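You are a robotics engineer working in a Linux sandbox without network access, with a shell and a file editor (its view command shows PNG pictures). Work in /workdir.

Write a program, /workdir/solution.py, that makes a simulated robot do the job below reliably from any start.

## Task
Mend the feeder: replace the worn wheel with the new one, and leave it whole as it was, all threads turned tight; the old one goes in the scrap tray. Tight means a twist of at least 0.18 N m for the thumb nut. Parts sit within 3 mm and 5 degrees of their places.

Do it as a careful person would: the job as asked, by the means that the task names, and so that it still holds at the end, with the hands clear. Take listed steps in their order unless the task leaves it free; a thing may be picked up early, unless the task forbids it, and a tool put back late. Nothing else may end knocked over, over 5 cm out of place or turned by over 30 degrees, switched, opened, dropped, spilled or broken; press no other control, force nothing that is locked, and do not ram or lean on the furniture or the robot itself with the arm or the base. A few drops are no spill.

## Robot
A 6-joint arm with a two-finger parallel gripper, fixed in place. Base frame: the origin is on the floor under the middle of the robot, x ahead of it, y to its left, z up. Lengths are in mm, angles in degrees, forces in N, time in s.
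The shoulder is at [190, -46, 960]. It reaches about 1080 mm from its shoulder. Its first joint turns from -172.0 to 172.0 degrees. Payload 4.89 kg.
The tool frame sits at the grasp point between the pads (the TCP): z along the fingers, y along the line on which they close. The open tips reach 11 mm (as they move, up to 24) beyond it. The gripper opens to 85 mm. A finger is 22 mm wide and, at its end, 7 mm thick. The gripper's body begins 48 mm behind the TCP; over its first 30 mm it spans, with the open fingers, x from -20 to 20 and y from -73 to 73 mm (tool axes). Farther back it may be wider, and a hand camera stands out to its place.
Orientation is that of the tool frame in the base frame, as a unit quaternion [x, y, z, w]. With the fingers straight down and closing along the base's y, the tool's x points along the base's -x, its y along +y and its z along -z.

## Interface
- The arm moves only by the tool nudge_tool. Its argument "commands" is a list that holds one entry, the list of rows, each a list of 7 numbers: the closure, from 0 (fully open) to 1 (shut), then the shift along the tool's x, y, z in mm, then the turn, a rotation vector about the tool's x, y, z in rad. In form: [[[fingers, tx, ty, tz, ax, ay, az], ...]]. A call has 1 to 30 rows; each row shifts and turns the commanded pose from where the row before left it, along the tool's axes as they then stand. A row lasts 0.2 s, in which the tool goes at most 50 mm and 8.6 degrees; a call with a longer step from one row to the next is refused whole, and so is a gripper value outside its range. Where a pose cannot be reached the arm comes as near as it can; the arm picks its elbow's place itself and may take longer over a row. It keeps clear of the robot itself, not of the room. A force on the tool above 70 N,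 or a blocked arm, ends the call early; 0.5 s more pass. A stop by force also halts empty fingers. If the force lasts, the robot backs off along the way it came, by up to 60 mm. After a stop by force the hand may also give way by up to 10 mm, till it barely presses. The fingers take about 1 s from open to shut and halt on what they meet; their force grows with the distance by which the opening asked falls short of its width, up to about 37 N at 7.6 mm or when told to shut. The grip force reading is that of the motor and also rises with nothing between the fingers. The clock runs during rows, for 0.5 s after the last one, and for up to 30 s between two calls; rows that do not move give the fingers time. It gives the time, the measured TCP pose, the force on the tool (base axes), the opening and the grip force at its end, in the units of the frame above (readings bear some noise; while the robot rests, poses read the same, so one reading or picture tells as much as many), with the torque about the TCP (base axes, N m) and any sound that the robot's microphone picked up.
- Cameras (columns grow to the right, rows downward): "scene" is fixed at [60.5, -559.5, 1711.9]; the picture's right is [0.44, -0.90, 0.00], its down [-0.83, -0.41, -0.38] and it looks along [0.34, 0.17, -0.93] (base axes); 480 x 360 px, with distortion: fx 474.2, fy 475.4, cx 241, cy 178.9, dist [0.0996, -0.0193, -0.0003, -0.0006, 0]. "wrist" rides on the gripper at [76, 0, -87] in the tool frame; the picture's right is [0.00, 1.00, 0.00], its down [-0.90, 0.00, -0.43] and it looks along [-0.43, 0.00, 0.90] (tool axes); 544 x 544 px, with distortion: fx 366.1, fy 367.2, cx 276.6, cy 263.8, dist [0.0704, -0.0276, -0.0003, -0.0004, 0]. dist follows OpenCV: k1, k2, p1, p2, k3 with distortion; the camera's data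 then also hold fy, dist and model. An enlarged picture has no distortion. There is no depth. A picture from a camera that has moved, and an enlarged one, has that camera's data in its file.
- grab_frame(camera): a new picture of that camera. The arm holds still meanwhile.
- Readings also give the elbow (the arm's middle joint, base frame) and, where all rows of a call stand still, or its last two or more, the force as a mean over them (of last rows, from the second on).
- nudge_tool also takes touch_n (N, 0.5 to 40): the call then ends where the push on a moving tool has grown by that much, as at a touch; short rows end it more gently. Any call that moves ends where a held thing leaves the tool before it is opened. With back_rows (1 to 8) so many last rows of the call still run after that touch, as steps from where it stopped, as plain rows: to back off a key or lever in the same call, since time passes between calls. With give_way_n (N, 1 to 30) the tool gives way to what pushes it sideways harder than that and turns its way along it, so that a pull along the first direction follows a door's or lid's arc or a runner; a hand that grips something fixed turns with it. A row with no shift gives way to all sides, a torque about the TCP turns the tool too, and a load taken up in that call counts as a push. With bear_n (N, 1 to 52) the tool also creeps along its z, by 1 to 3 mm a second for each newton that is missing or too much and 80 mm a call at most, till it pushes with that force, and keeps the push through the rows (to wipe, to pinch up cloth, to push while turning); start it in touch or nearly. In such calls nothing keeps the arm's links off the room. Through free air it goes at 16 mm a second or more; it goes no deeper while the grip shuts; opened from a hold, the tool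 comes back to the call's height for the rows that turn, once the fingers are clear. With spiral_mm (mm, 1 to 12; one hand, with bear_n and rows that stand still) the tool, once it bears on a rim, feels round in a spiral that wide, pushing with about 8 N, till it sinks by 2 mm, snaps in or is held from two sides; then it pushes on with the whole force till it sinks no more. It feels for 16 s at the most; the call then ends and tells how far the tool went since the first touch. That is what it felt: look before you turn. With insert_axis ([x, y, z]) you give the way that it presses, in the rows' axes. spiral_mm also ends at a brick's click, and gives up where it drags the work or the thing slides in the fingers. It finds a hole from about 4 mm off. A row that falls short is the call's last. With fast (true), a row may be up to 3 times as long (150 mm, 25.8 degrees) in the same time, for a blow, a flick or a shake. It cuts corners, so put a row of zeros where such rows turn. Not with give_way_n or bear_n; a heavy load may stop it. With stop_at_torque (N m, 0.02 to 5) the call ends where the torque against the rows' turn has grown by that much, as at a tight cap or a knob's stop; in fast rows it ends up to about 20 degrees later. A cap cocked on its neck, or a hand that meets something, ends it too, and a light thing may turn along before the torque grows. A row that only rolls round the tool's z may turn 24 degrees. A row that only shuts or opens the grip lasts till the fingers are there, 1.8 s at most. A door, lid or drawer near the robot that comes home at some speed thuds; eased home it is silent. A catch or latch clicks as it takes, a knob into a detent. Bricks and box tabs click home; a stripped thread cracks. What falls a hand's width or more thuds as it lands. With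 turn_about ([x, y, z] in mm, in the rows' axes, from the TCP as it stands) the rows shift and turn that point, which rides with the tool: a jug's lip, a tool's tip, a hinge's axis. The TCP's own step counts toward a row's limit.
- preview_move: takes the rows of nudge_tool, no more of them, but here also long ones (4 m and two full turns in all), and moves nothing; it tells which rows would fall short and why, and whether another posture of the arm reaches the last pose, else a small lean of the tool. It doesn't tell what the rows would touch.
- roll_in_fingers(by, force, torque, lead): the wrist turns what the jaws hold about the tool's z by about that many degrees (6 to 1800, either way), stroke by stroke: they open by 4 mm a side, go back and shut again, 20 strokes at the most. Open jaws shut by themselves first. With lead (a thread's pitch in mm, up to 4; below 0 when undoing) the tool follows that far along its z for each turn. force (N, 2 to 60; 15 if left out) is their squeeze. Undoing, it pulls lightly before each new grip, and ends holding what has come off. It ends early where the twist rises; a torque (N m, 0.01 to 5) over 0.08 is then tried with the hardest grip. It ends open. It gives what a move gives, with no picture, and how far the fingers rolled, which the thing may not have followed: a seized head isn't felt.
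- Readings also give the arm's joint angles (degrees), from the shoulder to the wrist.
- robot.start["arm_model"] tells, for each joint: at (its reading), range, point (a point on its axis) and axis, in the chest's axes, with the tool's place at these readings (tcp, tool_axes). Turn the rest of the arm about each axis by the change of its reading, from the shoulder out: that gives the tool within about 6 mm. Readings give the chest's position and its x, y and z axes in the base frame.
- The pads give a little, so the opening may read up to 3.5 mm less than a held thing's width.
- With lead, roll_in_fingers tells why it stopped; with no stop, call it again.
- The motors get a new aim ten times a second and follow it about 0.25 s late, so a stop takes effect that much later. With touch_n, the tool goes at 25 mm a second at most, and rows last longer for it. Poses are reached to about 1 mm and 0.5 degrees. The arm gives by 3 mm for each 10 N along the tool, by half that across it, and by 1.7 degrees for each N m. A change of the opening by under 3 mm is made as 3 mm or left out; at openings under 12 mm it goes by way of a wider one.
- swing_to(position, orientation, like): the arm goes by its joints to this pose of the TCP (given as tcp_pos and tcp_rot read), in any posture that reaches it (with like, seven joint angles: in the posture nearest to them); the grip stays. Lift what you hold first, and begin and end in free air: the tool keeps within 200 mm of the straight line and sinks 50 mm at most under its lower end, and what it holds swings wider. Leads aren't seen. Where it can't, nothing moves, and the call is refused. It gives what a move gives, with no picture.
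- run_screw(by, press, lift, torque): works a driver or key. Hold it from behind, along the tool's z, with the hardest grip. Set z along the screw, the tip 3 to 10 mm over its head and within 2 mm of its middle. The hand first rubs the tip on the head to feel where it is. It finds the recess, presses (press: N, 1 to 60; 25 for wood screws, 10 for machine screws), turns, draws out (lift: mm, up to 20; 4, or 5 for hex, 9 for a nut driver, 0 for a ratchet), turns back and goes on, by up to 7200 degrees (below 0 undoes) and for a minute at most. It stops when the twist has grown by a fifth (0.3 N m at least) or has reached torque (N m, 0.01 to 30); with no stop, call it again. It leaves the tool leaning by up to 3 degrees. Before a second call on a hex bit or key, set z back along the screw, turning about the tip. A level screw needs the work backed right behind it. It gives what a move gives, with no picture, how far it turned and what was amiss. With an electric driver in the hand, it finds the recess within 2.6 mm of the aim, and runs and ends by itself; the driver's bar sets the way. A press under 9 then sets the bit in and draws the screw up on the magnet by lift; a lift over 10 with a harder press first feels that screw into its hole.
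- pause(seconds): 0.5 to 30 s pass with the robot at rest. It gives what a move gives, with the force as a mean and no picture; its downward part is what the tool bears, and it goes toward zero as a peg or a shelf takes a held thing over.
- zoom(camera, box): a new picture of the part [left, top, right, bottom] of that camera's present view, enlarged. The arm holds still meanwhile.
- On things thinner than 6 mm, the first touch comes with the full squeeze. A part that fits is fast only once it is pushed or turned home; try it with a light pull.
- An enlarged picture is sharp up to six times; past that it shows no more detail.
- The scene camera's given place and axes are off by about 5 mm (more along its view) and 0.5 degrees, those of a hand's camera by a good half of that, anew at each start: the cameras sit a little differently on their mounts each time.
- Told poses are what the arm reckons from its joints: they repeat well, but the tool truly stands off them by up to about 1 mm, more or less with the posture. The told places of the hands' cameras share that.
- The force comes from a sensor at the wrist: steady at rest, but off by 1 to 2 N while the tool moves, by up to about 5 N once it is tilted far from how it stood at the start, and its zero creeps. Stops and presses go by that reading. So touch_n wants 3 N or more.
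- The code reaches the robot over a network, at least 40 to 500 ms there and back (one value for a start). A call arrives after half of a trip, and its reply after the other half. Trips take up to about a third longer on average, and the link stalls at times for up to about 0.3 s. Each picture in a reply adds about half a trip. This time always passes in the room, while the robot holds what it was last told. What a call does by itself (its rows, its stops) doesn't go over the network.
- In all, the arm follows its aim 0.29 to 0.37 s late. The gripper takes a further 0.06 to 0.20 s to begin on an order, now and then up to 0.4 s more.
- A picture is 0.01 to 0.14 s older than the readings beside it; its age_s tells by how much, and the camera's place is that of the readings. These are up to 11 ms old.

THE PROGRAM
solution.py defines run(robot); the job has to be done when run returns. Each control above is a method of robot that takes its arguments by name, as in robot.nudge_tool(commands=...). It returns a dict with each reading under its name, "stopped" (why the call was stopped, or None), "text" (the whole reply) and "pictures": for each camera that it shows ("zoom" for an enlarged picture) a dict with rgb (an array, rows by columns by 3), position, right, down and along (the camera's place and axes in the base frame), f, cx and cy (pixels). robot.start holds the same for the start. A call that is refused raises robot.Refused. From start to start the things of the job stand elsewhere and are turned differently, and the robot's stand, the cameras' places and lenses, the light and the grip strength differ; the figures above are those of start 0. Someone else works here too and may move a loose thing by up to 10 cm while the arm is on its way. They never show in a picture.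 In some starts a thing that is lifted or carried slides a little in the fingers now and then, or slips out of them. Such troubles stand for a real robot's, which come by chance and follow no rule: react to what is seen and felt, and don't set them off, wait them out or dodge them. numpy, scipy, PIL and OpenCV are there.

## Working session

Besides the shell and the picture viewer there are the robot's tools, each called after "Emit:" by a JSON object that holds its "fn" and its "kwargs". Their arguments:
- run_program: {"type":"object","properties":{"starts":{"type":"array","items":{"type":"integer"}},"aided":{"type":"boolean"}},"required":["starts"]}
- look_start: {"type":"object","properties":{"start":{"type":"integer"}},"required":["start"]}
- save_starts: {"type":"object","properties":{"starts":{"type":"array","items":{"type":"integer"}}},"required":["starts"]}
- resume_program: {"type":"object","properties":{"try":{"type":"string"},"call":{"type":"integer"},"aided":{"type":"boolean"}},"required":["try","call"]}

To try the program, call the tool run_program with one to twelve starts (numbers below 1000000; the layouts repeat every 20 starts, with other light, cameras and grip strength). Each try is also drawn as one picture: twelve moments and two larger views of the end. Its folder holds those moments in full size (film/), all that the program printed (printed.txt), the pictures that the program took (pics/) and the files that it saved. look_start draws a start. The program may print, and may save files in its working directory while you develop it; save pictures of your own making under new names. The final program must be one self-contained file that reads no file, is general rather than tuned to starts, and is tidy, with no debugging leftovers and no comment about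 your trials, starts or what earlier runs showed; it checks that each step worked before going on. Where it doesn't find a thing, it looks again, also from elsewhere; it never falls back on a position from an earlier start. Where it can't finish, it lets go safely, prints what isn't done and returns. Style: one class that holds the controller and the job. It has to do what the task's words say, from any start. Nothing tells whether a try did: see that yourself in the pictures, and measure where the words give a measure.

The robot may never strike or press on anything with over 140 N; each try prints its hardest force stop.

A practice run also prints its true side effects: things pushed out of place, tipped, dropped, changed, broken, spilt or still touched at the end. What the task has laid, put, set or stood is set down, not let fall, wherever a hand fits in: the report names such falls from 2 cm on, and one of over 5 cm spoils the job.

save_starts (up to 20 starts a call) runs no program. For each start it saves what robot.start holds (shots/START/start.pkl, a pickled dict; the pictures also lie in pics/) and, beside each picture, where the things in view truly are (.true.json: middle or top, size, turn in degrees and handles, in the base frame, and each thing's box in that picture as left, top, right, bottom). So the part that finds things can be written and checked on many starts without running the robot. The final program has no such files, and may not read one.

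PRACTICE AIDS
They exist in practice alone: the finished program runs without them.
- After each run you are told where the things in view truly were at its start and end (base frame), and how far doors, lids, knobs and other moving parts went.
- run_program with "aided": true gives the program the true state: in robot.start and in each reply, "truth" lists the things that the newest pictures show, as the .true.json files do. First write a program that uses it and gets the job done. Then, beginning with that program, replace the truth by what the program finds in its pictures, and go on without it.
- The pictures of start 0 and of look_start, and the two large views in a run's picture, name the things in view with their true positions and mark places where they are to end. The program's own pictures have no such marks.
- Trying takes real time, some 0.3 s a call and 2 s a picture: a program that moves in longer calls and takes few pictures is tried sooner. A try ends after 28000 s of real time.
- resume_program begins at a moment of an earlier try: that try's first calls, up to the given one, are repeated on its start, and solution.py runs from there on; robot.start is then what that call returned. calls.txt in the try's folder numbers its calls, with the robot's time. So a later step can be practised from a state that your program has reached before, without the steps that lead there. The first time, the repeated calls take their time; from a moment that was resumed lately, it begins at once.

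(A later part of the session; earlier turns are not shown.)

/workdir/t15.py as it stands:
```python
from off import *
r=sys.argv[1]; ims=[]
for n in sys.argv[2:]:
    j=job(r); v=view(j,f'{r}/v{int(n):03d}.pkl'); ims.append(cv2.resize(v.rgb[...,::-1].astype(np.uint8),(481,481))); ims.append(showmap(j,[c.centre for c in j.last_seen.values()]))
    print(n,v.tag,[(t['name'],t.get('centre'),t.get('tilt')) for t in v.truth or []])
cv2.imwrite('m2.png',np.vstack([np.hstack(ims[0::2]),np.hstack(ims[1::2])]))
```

```bash
cd /workdir && for k in 0 3 5 6 9 11 13 17; do echo "== $k"; cat runs/018_start$k/printed.txt | cut -c1-200 | head -30; grep -n "passed its limit" runs/018_start$k/log.txt | cut -c1-220 | head -5; done
```

```text
== 0
   [heard] thud, thud 100 192.4 f<travel<park<put_aside
DROP left thumb nut [-55  -9 146] 99 -> ('[-206 -736 -728]', 90)
Trying again: the arm was stopped: stopped in row 4: the force on the tool passed its limit at 112 N (the readings are from after the stop); the commanded pose is now the measured one.
Trying again: the arm was stopped: stopped in row 4: the force on the tool passed its limit at 82 N (the readings are from after the stop); the commanded pose is now the measured one.
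Trying again: the arm was stopped: stopped in row 4: the force on the tool passed its limit at 83 N (the readings are from after the stop); the commanded pose is now the measured one.
Trying again: the arm was stopped: stopped in row 4: the force on the tool passed its limit at 70 N (the readings are from after the stop); the commanded pose is now the measured one.
Trying again: the arm was stopped: stopped in row 4: the force on the tool passed its limit at 124 N (the readings are from after the stop); the commanded pose is now the measured one.
Trying again: the arm was stopped: stopped in row 4: the force on the tool passed its limit at 119 N (the readings are from after the stop); the commanded pose is now the measured one.
Trying again: the arm was stopped: stopped in row 3: the force on the tool passed its limit at 70 N (the readings are from after the stop); the commanded pose is now the measured one.
Trying again: the arm was stopped: stopped in row 3: the force on the tool passed its limit at 70 N (the readings are from after the stop); the commanded pose is now the measured one.
Trying again: the arm was stopped: stopped in row 4: the force on the tool passed its limit at 93 N (the readings are from after the stop); the commanded pose is now the measured one.
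Trying again: the arm was stopped: stopped in row 4: the force on the tool passed its limit at 90 N (the readings are from after the stop); the commanded pose is now the measured one.
Trying again: the arm was stopped: stopped in row 3: the force on the tool passed its limit at 114 N (the readings are from after the stop); the commanded pose is now the measured one.
Giving up: the arm was stopped: stopped in row 3: the force on the tool passed its limit at 114 N (the readings are from after the stop); the commanded pose is now the measured one. Not done: take off
191:219 t391.9 nudg f<travel<grasp<stand_up p[532.6, -59.3, 843.7] j7=-23.6 F[-3.5, 0.6, 4.9] Mz0.0 o36.9/0  stopped in row 4: the force on the tool passed its limit at  {'stops so far': '1, the hardest at 112 N'}
212:240 t424.0 nudg f<travel<grasp<stand_up p[526.3, -57.9, 846.6] j7=-24.0 F[-0.1, 0.4, 0.7] Mz0.01 o36.9/0  stopped in row 4: the force on the tool passed its limit at  {'stops so far': '2, the hardest at 112 N'}
233:261 t456.2 nudg f<travel<grasp<stand_up p[525.9, -58.6, 847.2] j7=-23.6 F[0.5, 0.2, 0.3] Mz0.0 o36.9/0  stopped in row 4: the force on the tool passed its limit at  {'stops so far': '3, the hardest at 112 N'}
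254:282 t489.9 nudg f<travel<grasp<stand_up p[526.3, -57.3, 847.3] j7=-22.9 F[0.5, 0.4, -0.2] Mz0.0 o36.9/0  stopped in row 4: the force on the tool passed its limit at  {'stops so far': '4, the hardest at 112 N'}
275:303 t521.7 nudg f<travel<grasp<stand_up p[532.9, -59.5, 843.7] j7=-23.7 F[-0.1, 0.1, 0.5] Mz-0.01 o36.9/0  stopped in row 4: the force on the tool passed its limit at  {'stops so far': '5, the hardest at 124 N'}
== 3
   [heard] thud 153 268.8 f<travel<park<put_aside
DROP right thumb nut [-65  49 120] 153 -> ('[-85  56  12]', 90)
Trying again: the arm was stopped: stopped in row 3: the force on the tool passed its limit at 94 N (the readings are from after the stop); the commanded pose is now the measured one.
Trying again: the arm was stopped: stopped in row 3: the force on the tool passed its limit at 83 N (the readings are from after the stop); the commanded pose is now the measured one.
Trying again: the arm was stopped: stopped in row 10: the force on the tool passed its limit at 115 N (the readings are from after the stop); the commanded pose is now the measured one.
Trying again: the arm was stopped: stopped in row 4: the force on the tool passed its limit at 70 N (the readings are from after the stop); the commanded pose is now the measured one.
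Giving up: the right thumb nut was not found. Not done: take off the right thumb nut; take off the cover; take off the spacer bush; put the worn wheel in the scrap tray; fit the new wheel; fit the spa
287:329 t509.8 nudg f<travel<overlook<find p[161.6, 446.8, 931.3] j7=-18.0 F[0.9, -6.1, 1.6] Mz0.05 o28.1/0  stopped in row 3: the force on the tool passed its limit at  {'stops so far': '1, the hardest at 94 N'}
419:485 t729.5 nudg f<travel<overlook<find p[162.2, 447.6, 930.5] j7=-17.9 F[-0.4, -5.2, 1.8] Mz0.02 o33.3/0  stopped in row 3: the force on the tool passed its limit at  {'stops so far': '2, the hardest at 94 N'}
527:613 t900.7 nudg f<travel<overlook<find p[453.9, 733.7, 935.1] j7=-8.4 F[1.3, -5.8, 4.0] Mz-0.05 o38.5/2  stopped in row 10: the force on the tool passed its limit at {'stops so far': '3, the hardest at 115 N'}
658:767 t1116.8 nudg f<travel<grasp<pick_up p[557.7, 353.2, 865.3] j7=-67.0 F[0.6, -0.1, 0.2] Mz-0.01 o37.2/0  stopped in row 4: the force on the tool passed its limit at  {'stops so far': '4, the hardest at 115 N'}
== 5
DROP left thumb nut [-105  -55   64] 99 -> ('[-107  -57    8]', 0)
   [heard] thud 158 325.1 f<travel<park<put_aside
DROP right thumb nut [-35  62 113] 158 -> ('[-12  51  13]', 90)
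Trying again: the arm was stopped: stopped in row 3: the force on the tool passed its limit at 84 N (the readings are from after the stop); the commanded pose is now the measured one.
Trying again: the arm was stopped: stopped in row 3: the force on the tool passed its limit at 81 N (the readings are from after the stop); the commanded pose is now the measured one.
Trying again: the arm was stopped: stopped in row 3: the force on the tool passed its limit at 84 N (the readings are from after the stop); the commanded pose is now the measured one.
Trying again: the arm was stopped: stopped in row 3: the force on the tool passed its limit at 98 N (the readings are from after the stop); the commanded pose is now the measured one.
Trying again: the arm was stopped: stopped in row 3: the force on the tool passed its limit at 83 N (the readings are from after the stop); the commanded pose is now the measured one.
Trying again: the arm was stopped: stopped in row 3: the force on the tool passed its limit at 79 N (the readings are from after the stop); the commanded pose is now the measured one.
Trying again: the arm was stopped: stopped in row 2: the force on the tool passed its limit at 85 N (the readings are from after the stop); the commanded pose is now the measured one.
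Trying again: the arm was stopped: stopped in row 3: the force on the tool passed its limit at 84 N (the readings are from after the stop); the commanded pose is now the measured one.
Trying again: the arm was stopped: stopped in row 3: the force on the tool passed its limit at 84 N (the readings are from after the stop); the commanded pose is now the measured one.
Trying again: the arm was stopped: stopped in row 3: the force on the tool passed its limit at 83 N (the readings are from after the stop); the commanded pose is now the measured one.
Trying again: the arm was stopped: stopped in row 3: the force on the tool passed its limit at 83 N (the readings are from after the stop); the commanded pose is now the measured one.
Giving up: the arm was stopped: stopped in row 3: the force on the tool passed its limit at 83 N (the readings are from after the stop); the commanded pose is now the measured one. Not done: take off 
239:267 t519.4 nudg f<travel<overlook<find p[544.5, -163.0, 929.1] j7=-16.1 F[-5.2, -0.6, 0.9] Mz0.06 o27.9/0  stopped in row 3: the force on the tool passed its limit at  {'stops so far': '1, the hardest at 84 N'}
324:365 t699.7 nudg f<travel<overlook<find p[545.7, -161.3, 929.3] j7=-16.0 F[-5.4, -0.7, 0.9] Mz0.08 o33.2/0  stopped in row 3: the force on the tool passed its limit at  {'stops so far': '2, the hardest at 84 N'}
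396:447 t851.1 nudg f<travel<overlook<find p[545.9, -161.7, 929.0] j7=-16.3 F[-4.3, -0.5, 2.2] Mz0.08 o38.5/0  stopped in row 3: the force on the tool passed its limit at  {'stops so far': '3, the hardest at 84 N'}
485:550 t1034.3 nudg f<travel<overlook<find p[548.6, -160.5, 927.5] j7=-16.4 F[-4.3, 0.5, 2.9] Mz0.1 o44.4/0  stopped in row 3: the force on the tool passed its limit at  {'stops so far': '4, the hardest at 98 N'}
489:553 t1038.5 nudg f<travel<overlook<all_sightings p[540.0, -176.4, 924.5] j7=-17.7 F[-4.4, -3.5, -1.9] Mz-0.03 o60.1/0  stopped in row 3: the force on the tool passed its limit at  {'stops so far': '5, the hardest at 
== 6
DROP left thumb nut [-101   -5  102] 104 -> ('[-100   -6    7]', 0)
   [heard] thud 163 300.6 f<travel<park<put_aside
DROP right thumb nut [-21  25 145] 163 -> ('[-13 157   7]', 0)
   [heard] thud 189 343.5 f<travel<park<put_aside
DROP cover [110  48 111] 189 -> ('[115  40   8]', 4)
Trying again: the cover did not come to stand where it should.
DROP cover [179  -2  48] 228 -> ('[184  -1   4]', 0)
DROP spacer bush [ -2   4 138] 254 -> ('[-360  233    9]', 90)
DROP spacer bush [-274  192   52] 383 -> ('[-240  140    7]', 0)
DROP new wheel [-48 -65  63] 450 -> ('[-60 -87   8]', 0)
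DROP new wheel [-16 -21 151] 474 -> ('[-15 -20  69]', 0)
Trying again: the new wheel needed a better grip.
   [heard] thud 640 1046.1 f<travel<put_on<refit
DROP left thumb nut [-58  -1 146] 640 -> ('[47 53  7]', 0)
Trying again: the left thumb nut is not where it was seen.
Trying again: the left thumb nut needed a better grip.
The left thumb nut is drawn up with 0.27 N m.
DROP right thumb nut [ -8 143  49] 827 -> ('[-16 128  12]', 90)
Trying again: the arm was stopped: stopped in row 3: the force on the tool passed its limit at 70 N (the readings are from after the stop); the commanded pose is now the measured one.
Trying again: the arm was stopped: stopped in row 3: the force on the tool passed its limit at 112 N (the readings are from after the stop); the commanded pose is now the measured one.
Trying again: the arm was stopped: stopped in row 3: the force on the tool passed its limit at 84 N (the readings are from after the stop); the commanded pose is now the measured one.
Trying again: the arm was stopped: stopped in row 3: the force on the tool passed its limit at 87 N (the readings are from after the stop); the commanded pose is now the measured one.
Trying again: the arm was stopped: stopped in row 3: the force on the tool passed its limit at 87 N (the readings are from after the stop); the commanded pose is now the measured one.
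Trying again: the arm was stopped: stopped in row 3: the force on the tool passed its limit at 85 N (the readings are from after the stop); the commanded pose is now the measured one.
Trying again: the arm was stopped: stopped in row 3: the force on the tool passed its limit at 109 N (the readings are from after the stop); the commanded pose is now the measured one.
Trying again: the arm was stopped: stopped in row 3: the force on the tool passed its limit at 107 N (the readings are from after the stop); the commanded pose is now the measured one.
Trying again: the arm was stopped: stopped in row 3: the force on the tool passed its limit at 88 N (the readings are from after the stop); the commanded pose is now the measured one.
Trying again: the arm was stopped: stopped in row 3: the force on the tool passed its limit at 87 N (the readings are from after the stop); the commanded pose is now the measured one.
Trying again: the arm was stopped: stopped in row 3: the force on the tool passed its limit at 87 N (the readings are from after the stop); the commanded pose is now the measured one.
Giving up: the arm was stopped: stopped in row 3: the force on the tool passed its limit at 87 N (the readings are from after the stop); the commanded pose is now the measured one. Not done: fit the r
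881:924 t1525.9 nudg f<travel<overlook<find p[162.8, 446.1, 930.5] j7=-17.1 F[0.3, 0.4, -0.5] Mz-0.01 o27.9/0  stopped in row 3: the force on the tool passed its limit at  {'stops so far': '1, the hardest at 70 N'}
968:1025 t1679.2 nudg f<travel<overlook<find p[161.6, 447.7, 929.3] j7=-17.6 F[0.7, -4.8, 1.9] Mz0.04 o33.2/0  stopped in row 3: the force on the tool passed its limit at  {'stops so far': '2, the hardest at 112 N'}
1050:1120 t1831.1 nudg f<travel<overlook<find p[160.2, 450.6, 929.0] j7=-17.5 F[-0.8, -5.6, 4.5] Mz0.13 o38.0/0  stopped in row 3: the force on the tool passed its limit at  {'stops so far': '3, the hardest at 112 N'}
1054:1123 t1834.8 nudg f<travel<overlook<all_sightings p[170.6, 446.1, 926.0] j7=-18.8 F[0.0, -6.3, -0.2] Mz0.19 o53.2/0  stopped in row 3: the force on the tool passed its limit at  {'stops so far': '4, the hardest at 1
1058:1126 t1839.2 nudg f<travel<overlook<all_sightings p[178.1, 443.5, 922.0] j7=-18.9 F[3.5, -4.1, -0.2] Mz0.08 o67.6/0  stopped in row 3: the force on the tool passed its limit at  {'stops so far': '5, the hardest at 1
== 9
DROP right thumb nut [  8  48 133] 153 -> ('[-97 226   7]', 0)
DROP spacer bush [-95   7 104] 205 -> ('[-97   6   7]', 0)
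DROP worn wheel [-203   50   63] 234 -> ('[-186   55   15]', 90)
Trying again: the spacer bush needed a better grip.
The left thumb nut is drawn up with 0.30 N m.
Trying again: the arm was stopped: stopped in row 4: the force on the tool passed its limit at 70 N (the readings are from after the stop); the commanded pose is now the measured one.
Trying again: the arm was stopped: stopped in row 4: the force on the tool passed its limit at 70 N (the readings are from after the stop); the commanded pose is now the measured one.
Trying again: the right thumb nut is not where it was seen.
Trying again: the right thumb nut is not where it was seen.
Trying again: the arm was stopped: stopped in row 4: the force on the tool passed its limit at 176 N (the readings are from after the stop); the commanded pose is now the measured one.
Giving up: the right thumb nut was not found. Not done: fit the right thumb nut.
513:533 t876.6 nudg f<travel<grasp<stand_up p[402.7, -607.4, 832.4] j7=-159.2 F[0.0, -0.1, 0.4] Mz0.0 o36.9/0  stopped in row 4: the force on the tool passed its limit at  {'stops so far': '1, the hardest at 70 N'}
567:595 t970.8 nudg f<travel<grasp<stand_up p[402.7, -607.8, 832.9] j7=-155.5 F[0.3, 0.0, 2.9] Mz0.01 o37.2/0  stopped in row 4: the force on the tool passed its limit at  {'stops so far': '2, the hardest at 70 N'}
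713:759 t1226.1 nudg f<travel<grasp<stand_up p[404.2, -612.7, 815.7] j7=-154.6 F[-2.8, 0.6, 5.6] Mz-0.02 o43.2/0  stopped in row 4: the force on the tool passed its limit at  {'stops so far': '3, the hardest at 176 N'}
== 11
DROP left thumb nut [-17 -69  82] 99 -> ('[-18 -71   7]', 0)
DROP right thumb nut [-33  35 142] 158 -> ('[-42 118   7]', 180)
Trying again: the arm was stopped: stopped in row 4: the force on the tool passed its limit at 70 N (the readings are from after the stop); the commanded pose is now the measured one.
Trying again: the arm was stopped: stopped in row 3: the force on the tool passed its limit at 83 N (the readings are from after the stop); the commanded pose is now the measured one.
Trying again: the arm was stopped: stopped in row 3: the force on the tool passed its limit at 85 N (the readings are from after the stop); the commanded pose is now the measured one.
Trying again: the arm was stopped: stopped in row 3: the force on the tool passed its limit at 81 N (the readings are from after the stop); the commanded pose is now the measured one.
Trying again: the arm was stopped: stopped in row 3: the force on the tool passed its limit at 92 N (the readings are from after the stop); the commanded pose is now the measured one.
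Trying again: the arm was stopped: stopped in row 3: the force on the tool passed its limit at 76 N (the readings are from after the stop); the commanded pose is now the measured one.
Trying again: the right thumb nut is not where it was seen.
Trying again: the arm was stopped: stopped in row 3: the force on the tool passed its limit at 78 N (the readings are from after the stop); the commanded pose is now the measured one.
Trying again: the arm was stopped: stopped in row 4: the force on the tool passed its limit at 114 N (the readings are from after the stop); the commanded pose is now the measured one.
Trying again: the arm was stopped: stopped in row 3: the force on the tool passed its limit at 85 N (the readings are from after the stop); the commanded pose is now the measured one.
Trying again: the arm was stopped: stopped in row 3: the force on the tool passed its limit at 78 N (the readings are from after the stop); the commanded pose is now the measured one.
Giving up: the arm was stopped: stopped in row 3: the force on the tool passed its limit at 78 N (the readings are from after the stop); the commanded pose is now the measured one. Not done: take off 
The hand could not be cleared: the arm was stopped: stopped in row 3: the force on the tool passed its limit at 85 N (the readings are from after the stop); the commanded pose is now the measured one.
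254:284 t524.2 nudg f<travel<grasp<stand_up p[580.8, -107.8, 846.5] j7=-25.8 F[0.5, -0.7, 0.2] Mz-0.01 o36.8/0  stopped in row 4: the force on the tool passed its limit at  {'stops so far': '1, the hardest at 70 N'}
265:295 t540.8 nudg f<travel<overlook<find p[611.3, -103.4, 929.1] j7=-11.9 F[-2.7, -0.7, 0.6] Mz-0.09 o45.1/0  stopped in row 3: the force on the tool passed its limit at  {'stops so far': '2, the hardest at 83 N'}
276:306 t555.9 nudg f<travel<overlook<find p[598.2, -118.5, 929.8] j7=-15.7 F[-2.8, 2.0, 2.9] Mz0.12 o49.9/2  stopped in row 3: the force on the tool passed its limit at  {'stops so far': '3, the hardest at 85 N'}
287:317 t571.7 nudg f<travel<overlook<find p[599.4, -119.2, 930.2] j7=-15.6 F[-1.9, 2.5, 1.8] Mz0.07 o55.0/1  stopped in row 3: the force on the tool passed its limit at  {'stops so far': '4, the hardest at 85 N'}
298:328 t587.1 nudg f<travel<overlook<find p[610.6, -116.9, 928.2] j7=-15.6 F[3.0, 7.7, 1.7] Mz0.05 o60.8/4  stopped in row 3: the force on the tool passed its limit at  {'stops so far': '5, the hardest at 92 N'}
== 13
   [heard] thud 100 178.6 f<travel<park<put_aside
DROP left thumb nut [-28 -30 145] 100 -> ('[-13 -87   7]', 0)
DROP cover [ 81 -62  77] 179 -> ('[ 85 -68   4]', 0)
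DROP new wheel [-81 -74  53] 296 -> ('[-76 -76   8]', 0)
DROP new wheel [-11 -11 143] 319 -> ('[  -4 -141    8]', 180)
Trying again: the spacer bush needed a better grip.
DROP spacer bush [-11  48 113] 380 -> ('[ 0  1 84]', 180)
The left thumb nut is drawn up with 0.28 N m.
Trying again: the arm was stopped: stopped in row 4: the force on the tool passed its limit at 70 N (the readings are from after the stop); the commanded pose is now the measured one.
Trying again: the arm was stopped: stopped in row 3: the force on the tool passed its limit at 79 N (the readings are from after the stop); the commanded pose is now the measured one.
Trying again: the arm was stopped: stopped in row 3: the force on the tool passed its limit at 84 N (the readings are from after the stop); the commanded pose is now the measured one.
Trying again: the arm was stopped: stopped in row 3: the force on the tool passed its limit at 104 N (the readings are from after the stop); the commanded pose is now the measured one.
Trying again: the arm was stopped: stopped in row 4: the force on the tool passed its limit at 87 N (the readings are from after the stop); the commanded pose is now the measured one.
Trying again: the arm was stopped: stopped in row 4: the force on the tool passed its limit at 84 N (the readings are from after the stop); the commanded pose is now the measured one.
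Trying again: the arm was stopped: stopped in row 4: the force on the tool passed its limit at 70 N (the readings are from after the stop); the commanded pose is now the measured one.
Trying again: the arm was stopped: stopped in row 3: the force on the tool passed its limit at 87 N (the readings are from after the stop); the commanded pose is now the measured one.
Trying again: the arm was stopped: stopped in row 4: the force on the tool passed its limit at 130 N (the readings are from after the stop); the commanded pose is now the measured one.
Trying again: the arm was stopped: stopped in row 3: the force on the tool passed its limit at 82 N (the readings are from after the stop); the commanded pose is now the measured one.
Trying again: the arm was stopped: stopped in row 4: the force on the tool passed its limit at 123 N (the readings are from after the stop); the commanded pose is now the measured one.
Giving up: the arm was stopped: stopped in row 4: the force on the tool passed its limit at 123 N (the readings are from after the stop); the commanded pose is now the measured one. Not done: fit the 
719:754 t1243.4 nudg f<travel<grasp<stand_up p[531.4, -108.0, 846.4] j7=-28.4 F[-0.3, 0.2, 0.2] Mz-0.02 o36.8/0  stopped in row 4: the force on the tool passed its limit at  {'stops so far': '1, the hardest at 70 N'}
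730:765 t1258.2 nudg f<travel<overlook<find p[614.7, -100.9, 926.7] j7=-13.8 F[64.2, 17.2, -12.4] Mz0.74 o39.7/0  stopped in row 3: the force on the tool passed its limit at  {'stops so far': '2, the hardest at 79 N'}
734:768 t1261.9 nudg f<travel<overlook<all_sightings p[613.3, -99.2, 931.5] j7=-14.9 F[5.0, -3.5, -2.1] Mz0.12 o44.5/1  stopped in row 3: the force on the tool passed its limit at  {'stops so far': '3, the hardest at 84 
738:771 t1266.1 nudg f<travel<overlook<all_sightings p[609.6, -101.4, 933.7] j7=-16.7 F[5.7, -1.0, -2.6] Mz0.1 o49.6/0  stopped in row 3: the force on the tool passed its limit at  {'stops so far': '4, the hardest at 104
752:784 t1284.4 nudg f<travel<grasp<stand_up p[531.5, -107.7, 846.3] j7=-27.9 F[0.7, 0.8, 0.3] Mz-0.02 o36.8/0  stopped in row 4: the force on the tool passed its limit at  {'stops so far': '5, the hardest at 104 N'}
== 17
   [heard] thud 104 177.8 f<travel<park<put_aside
   [heard] thud 105 179.3 f<travel<park<put_aside
DROP left thumb nut [-31 -20 146] 104 -> ('[-615 -759 -728]', 90)
Trying again: the arm was stopped: stopped in row 6: the force on the tool passed its limit at 84 N (the readings are from after the stop); the commanded pose is now the measured one.
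Trying again: the arm was stopped: stopped in row 6: the force on the tool passed its limit at 84 N (the readings are from after the stop); the commanded pose is now the measured one.
Trying again: the arm was stopped: stopped in row 7: the force on the tool passed its limit at 77 N (the readings are from after the stop); the commanded pose is now the measured one.
Trying again: the arm was stopped: stopped in row 3: the force on the tool passed its limit at 84 N (the readings are from after the stop); the commanded pose is now the measured one.
Trying again: the arm was stopped: stopped in row 3: the force on the tool passed its limit at 87 N (the readings are from after the stop); the commanded pose is now the measured one.
Trying again: the arm was stopped: stopped in row 3: the force on the tool passed its limit at 84 N (the readings are from after the stop); the commanded pose is now the measured one.
Trying again: the arm was stopped: stopped in row 3: the force on the tool passed its limit at 111 N (the readings are from after the stop); the commanded pose is now the measured one.
Trying again: the arm was stopped: stopped in row 3: the force on the tool passed its limit at 84 N (the readings are from after the stop); the commanded pose is now the measured one.
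Trying again: the arm was stopped: stopped in row 3: the force on the tool passed its limit at 96 N (the readings are from after the stop); the commanded pose is now the measured one.
Trying again: the arm was stopped: stopped in row 3: the force on the tool passed its limit at 96 N (the readings are from after the stop); the commanded pose is now the measured one.
Trying again: the arm was stopped: stopped in row 3: the force on the tool passed its limit at 86 N (the readings are from after the stop); the commanded pose is now the measured one.
Giving up: the arm was stopped: stopped in row 3: the force on the tool passed its limit at 86 N (the readings are from after the stop); the commanded pose is now the measured one. Not done: take off 
191:220 t347.5 nudg f<travel<overlook<find p[599.9, -155.4, 928.7] j7=-14.6 F[-5.1, 1.8, 1.2] Mz0.08 o28.1/0  stopped in row 6: the force on the tool passed its limit at  {'stops so far': '1, the hardest at 84 N'}
281:325 t507.9 nudg f<travel<overlook<find p[601.4, -155.7, 929.8] j7=-14.1 F[-3.1, 0.3, 1.2] Mz0.04 o32.8/0  stopped in row 6: the force on the tool passed its limit at  {'stops so far': '2, the hardest at 84 N'}
374:434 t674.0 nudg f<travel<overlook<find p[611.7, -154.7, 930.5] j7=-14.0 F[-0.1, 2.2, 4.6] Mz0.04 o40.0/8  stopped in row 7: the force on the tool passed its limit at  {'stops so far': '3, the hardest at 84 N'}
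378:437 t677.9 nudg f<travel<overlook<all_sightings p[606.6, -161.2, 926.6] j7=-13.9 F[2.3, 5.3, -1.1] Mz0.05 o53.6/2  stopped in row 3: the force on the tool passed its limit at  {'stops so far': '4, the hardest at 84 N
382:440 t682.5 nudg f<travel<overlook<all_sightings p[602.9, -168.6, 922.3] j7=-13.3 F[1.8, 4.5, 0.5] Mz0.01 o70.8/3  stopped in row 3: the force on the tool passed its limit at  {'stops so far': '5, the hardest at 87 N'
```

```bash
cd /workdir && sed -n 225,243p runs/018_start5/log.txt | cut -c1-260; echo; sed -n 275,290p runs/018_start3/log.txt | cut -c1-260; echo; sed -n 170,193p runs/018_start0/log.txt | cut -c1-260; ls runs/018_start5 | grep -v "^v"
```

```text
251 t487.7 nudg f<travel<overlook<find p[247.8, -759.7, 928.3] j7=-10.0 F[-0.3, -0.6, 0.1] Mz0.01 o27.9/0   
253 t489.0 grab look<l<overlook<find p[248.0, -759.6, 928.3] j7=-10.0 F[0.3, -0.2, 0.3] Mz0.0 o27.9/0   
255 t490.9 zoom look_closely<inspect<find<put_aside p[248.0, -759.6, 928.3] j7=-10.0 F[0.2, -0.3, 0.1] Mz0.01 o27.9/0   
   # inspect 'right thumb nut', [ 247.51, -759.23,  754.3 ], None
256 t496.3 nudg f<travel<overlook<all_sightings p[544.1, -501.0, 1079.5] j7=-11.4 F[0.0, -0.8, -0.1] Mz0.02 o27.9/0   
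258 t497.5 grab look<l<overlook<all_sightings p[544.1, -501.1, 1079.5] j7=-11.3 F[0.0, -0.6, -0.1] Mz0.02 o27.9/0   
   # sightings 'right thumb nut', [[ 454.72, -554.92,  754.3 ], [ 506.19, -616.96,  754.3 ]]
259 t505.2 nudg f<travel<overlook<all_sightings p[456.6, -298.9, 1079.3] j7=-15.3 F[-0.3, -0.8, -0.2] Mz0.01 o27.9/0   
261 t506.5 grab look<l<overlook<all_sightings p[456.6, -298.9, 1079.3] j7=-15.3 F[-0.3, -0.5, -0.2] Mz0.01 o27.9/0   
   # sightings 'right thumb nut', [[ 452.48, -551.87,  754.3 ], [ 529.23, -162.26,  754.3 ], [ 636.88, -173.84,  754.3 ], [ 611.27, -108.52,  754.3 ], [535.65, -49.26, 754.3 ]]
262 t512.8 nudg f<travel<overlook<find p[528.6, -161.7, 929.2] j7=-15.5 F[0.1, -0.1, 0.0] Mz0.02 o27.9/0   
264 t514.0 grab look<l<overlook<find p[528.5, -162.2, 929.6] j7=-15.6 F[-0.3, -0.2, 0.2] Mz0.02 o27.9/0   
266 t515.9 zoom look_closely<inspect<find<put_aside p[528.5, -162.2, 929.5] j7=-15.6 F[-0.2, -0.4, 0.3] Mz0.01 o27.9/0   
   # inspect 'right thumb nut', [ 529.23, -162.26,  754.3 ], None
267 t519.4 nudg f<travel<overlook<find p[544.5, -163.0, 929.1] j7=-16.1 F[-5.2, -0.6, 0.9] Mz0.06 o27.9/0  stopped in row 3: the force on the tool passed its limit at  {'stops so far': '1, the hardest at 84 N'}
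268 t520.8 nudg open_to<draw_back p[542.8, -162.3, 929.1] j7=-16.1 F[0.2, -0.4, -0.5] Mz0.01 o32.8/0   {'stops so far': '1, the hardest at 84 N'}
269 t522.9 nudg f<move_to_height<draw_back p[542.8, -162.3, 929.1] j7=-15.8 F[0.5, -0.4, -0.4] Mz0.02 o32.8/0   {'stops so far': '1, the hardest at 84 N'}
   # draw_back 
270 t526.3 nudg f<travel<overlook<all_sightings p[519.1, -588.0, 931.7] j7=-10.1 F[-0.3, -0.3, -0.6] Mz0.01 o32.8/0   {'stops so far': '1, the hardest at 84 N'}

   # inspect 'right thumb nut', [420.84, 363.91, 759.3 ], None
316 t491.9 nudg f<travel<overlook<find p[429.0, 703.1, 929.1] j7=-9.4 F[-0.1, -0.5, 0.1] Mz0.0 o28.1/0   
318 t492.8 grab look<l<overlook<find p[429.2, 702.7, 929.1] j7=-9.5 F[-0.7, -0.4, 0.0] Mz0.0 o28.1/0   
320 t494.0 zoom look_closely<inspect<find<pick_up p[429.2, 702.6, 929.2] j7=-9.5 F[-0.5, -0.4, -0.2] Mz0.0 o28.1/0   
   # inspect 'right thumb nut', [429.04, 702.74, 755.3 ], None
321 t497.6 nudg f<travel<overlook<all_sightings p[299.6, 356.0, 1080.8] j7=-18.5 F[0.2, -0.8, -0.6] Mz-0.01 o28.1/0   
323 t498.6 grab look<l<overlook<all_sightings p[299.9, 356.5, 1081.1] j7=-18.4 F[0.5, -0.7, -0.7] Mz-0.01 o28.1/0   
   # sightings 'right thumb nut', [[160.31, 430.85, 755.3 ], [545.42, 412.66, 755.3 ], [171.99, 534.18, 755.3 ], [126.96, 300.75, 755.3 ], [105.36, 513.44, 755.3 ], [ 44.91, 430.37, 755.3 ], [ 97.27, 600.48, 755.3 ], [110.22, 660.14, 755.3 ]]
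324 t504.7 nudg f<travel<overlook<find p[160.0, 430.6, 930.5] j7=-17.5 F[0.4, -0.2, -0.3] Mz-0.01 o28.1/0   
326 t505.6 grab look<l<overlook<find p[160.5, 430.5, 930.8] j7=-17.6 F[0.5, -0.6, -0.2] Mz-0.01 o28.1/0   
328 t506.8 zoom look_closely<inspect<find<pick_up p[160.5, 430.5, 930.8] j7=-17.6 F[0.3, -0.7, -0.2] Mz0.0 o28.1/0   
   # inspect 'right thumb nut', [160.31, 430.85, 755.3 ], None
329 t509.8 nudg f<travel<overlook<find p[161.6, 446.8, 931.3] j7=-18.0 F[0.9, -6.1, 1.6] Mz0.05 o28.1/0  stopped in row 3: the force on the tool passed its limit at  {'stops so far': '1, the hardest at 94 N'}
330 t510.9 nudg open_to<draw_back p[161.6, 444.8, 931.3] j7=-17.6 F[0.8, -0.4, -0.3] Mz0.01 o32.8/0   {'stops so far': '1, the hardest at 94 N'}
331 t511.9 nudg f<move_to_height<draw_back p[161.5, 444.8, 931.4] j7=-17.3 F[0.4, -0.6, -0.2] Mz0.0 o32.8/0   {'stops so far': '1, the hardest at 94 N'}
   # draw_back 

196 t356.4 nudg f<travel<overlook<find p[475.6, -276.6, 930.4] j7=-15.5 F[0.2, 0.4, -0.2] Mz0.01 o27.9/0   
198 t357.5 grab look<l<overlook<find p[475.8, -276.7, 930.3] j7=-15.4 F[0.2, 0.1, 0.0] Mz0.01 o27.9/0   
200 t359.4 zoom look_closely<inspect<find<put_aside p[475.8, -276.7, 930.3] j7=-15.4 F[0.2, 0.1, 0.1] Mz0.01 o27.9/0   
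   # inspect 'left thumb nut', [ 475.69, -277.6 ,  759.2 ], None
201 t362.5 nudg f<travel<overlook<all_sightings p[455.2, -200.2, 1080.3] j7=-17.6 F[0.3, 0.1, 0.0] Mz0.0 o27.9/0   
203 t363.7 grab look<l<overlook<all_sightings p[455.4, -200.5, 1080.0] j7=-17.6 F[0.5, -0.1, -0.4] Mz0.0 o27.9/0   
   # sightings 'left thumb nut', [[ 454.48, -453.41,  755.2 ], [530.18, -62.17, 755.2 ], [ 250.62, -300.59,  755.2 ], [395.69, -25.5 , 755.2 ], [635.3 , -71.55, 755.2 ], [536.11,  55.41, 755.2 ]]
204 t370.2 nudg f<travel<overlook<find p[529.5, -62.2, 930.0] j7=-16.5 F[0.6, 0.0, 0.4] Mz0.0 o27.9/0   
206 t371.4 grab look<l<overlook<find p[530.2, -62.1, 930.1] j7=-16.5 F[0.5, 0.1, 0.3] Mz0.0 o27.9/0   
208 t373.2 zoom look_closely<inspect<find<put_aside p[530.2, -62.1, 930.1] j7=-16.5 F[0.4, -0.1, 0.0] Mz0.0 o27.9/0   
   # inspect 'left thumb nut', [530.18, -62.17, 755.2 ], [ 1.35,  4.16, -2.  ], 'LYING', 0.0
209 t376.3 nudg f<travel<overlook<all_sightings p[530.8, -58.4, 930.2] j7=-16.5 F[0.1, 0.2, -0.1] Mz0.0 o27.9/0   
211 t377.5 grab look<l<overlook<all_sightings p[531.8, -57.9, 930.1] j7=-16.4 F[-0.1, 0.3, 0.2] Mz0.0 o27.9/0   
   # sightings 'left thumb nut', [[529.21, -59.39, 755.2 ], [627.03, -95.03, 755.2 ], [539.82,  59.75, 755.2 ], [461.12, 103.26, 755.2 ], [ 750.12, -109.33,  755.2 ]]
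212 t382.2 nudg f<travel<overlook<find p[528.9, -59.3, 930.0] j7=-16.7 F[0.3, 0.5, -0.1] Mz0.0 o27.9/0   
214 t383.4 grab look<l<overlook<find p[528.9, -59.2, 929.9] j7=-16.7 F[0.0, 0.4, 0.0] Mz0.0 o27.9/0   
216 t385.4 zoom look_closely<inspect<find<pick_up p[528.9, -59.2, 929.9] j7=-16.7 F[0.5, 0.6, 0.0] Mz0.0 o27.9/0   
   # inspect 'left thumb nut', [529.21, -59.39, 755.2 ], [ 2.21,  1.55, -2.  ], 'LYING', 0.0
   # best_stance 'left thumb nut', [525.42, -57.78, 772.55], -1, 0.0, 3.6
217 t388.6 nudg open_to<grasp<stand_up<pick_up p[529.3, -60.1, 930.1] j7=-16.3 F[0.3, 0.4, 0.0] Mz0.0 o36.9/0   
218 t389.7 nudg f<travel<grasp<stand_up p[525.0, -57.8, 905.8] j7=-23.0 F[0.1, 0.3, 0.5] Mz0.01 o36.9/0   
219 t391.9 nudg f<travel<grasp<stand_up p[532.6, -59.3, 843.7] j7=-23.6 F[-3.5, 0.6, 4.9] Mz0.0 o36.9/0  stopped in row 4: the force on the tool passed its limit at  {'stops so far': '1, the hardest at 112 N'}
220 t393.4 nudg open_to<draw_back p[533.2, -59.4, 845.3] j7=-23.3 F[0.2, 0.3, -0.1] Mz0.01 o42.0/0   {'stops so far': '1, the hardest at 112 N'}
221 t395.4 nudg f<move_to_height<draw_back p[533.8, -59.0, 905.7] j7=-23.6 F[0.0, 0.6, 0.1] Mz-0.02 o42.0/0   {'stops so far': '1, the hardest at 112 N'}
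calls.txt
film
film.png
log.txt
pics
printed.txt
solution.py
start.pkl
```

```bash
cd /workdir && python3 t15.py runs/018_start5 261 264 && cp m2.png m3.png && python3 t15.py runs/018_start0 203 214 | cut -c1-100 && python3 - <<'E'
import cv2,numpy as np
a=cv2.imread('m3.png');b=cv2.imread('m2.png');cv2.imwrite('m2.png',np.hstack([a,b]))
E
```

```text
261 look<l<overlook<all_sightings [('new wheel', [427.0, -743.0, 748.0], 0), ('feeder cover', [455.0, -630.0, 835.0], 0), ('thumb nut', [398.0, -523.0, 747.0], 0), ('thumb nut', [506.0, -618.0, 752.0], 90), ('scrap tray', None, None), ('yellow plug', [333.0, -173.0, 747.0], 90), ('scrap tray', [485.0, -473.0, 752.0], 0), ('blue plug', [395.0, -105.0, 746.0], 90), ('feeder leaflet', [715.0, -554.0, 873.0], 0)]
264 look<l<overlook<find [('new wheel', [427.0, -743.0, 748.0], 0), ('feeder cover', [455.0, -630.0, 835.0], 0), ('thumb nut', [398.0, -523.0, 747.0], 0), ('thumb nut', [506.0, -618.0, 752.0], 90), ('scrap tray', None, None), ('blue plug', [395.0, -105.0, 746.0], 90), ('yellow plug', [333.0, -173.0, 747.0], 90), ('scrap tray', [485.0, -473.0, 752.0], 0), ('wiring chart', [784.0, 100.0, 873.0], 0), ('insulating tape', [845.0, -270.0, 749.0], 0), ('feeder leaflet', [715.0, -554.0, 873.0], 0)]
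203 look<l<overlook<all_sightings [('new wheel', [350.0, -444.0, 748.0], 0), ('feeder cover', [455.0
214 look<l<overlook<find [('new wheel', [350.0, -444.0, 748.0], 0), ('feeder cover', [455.0, -530.0,
```

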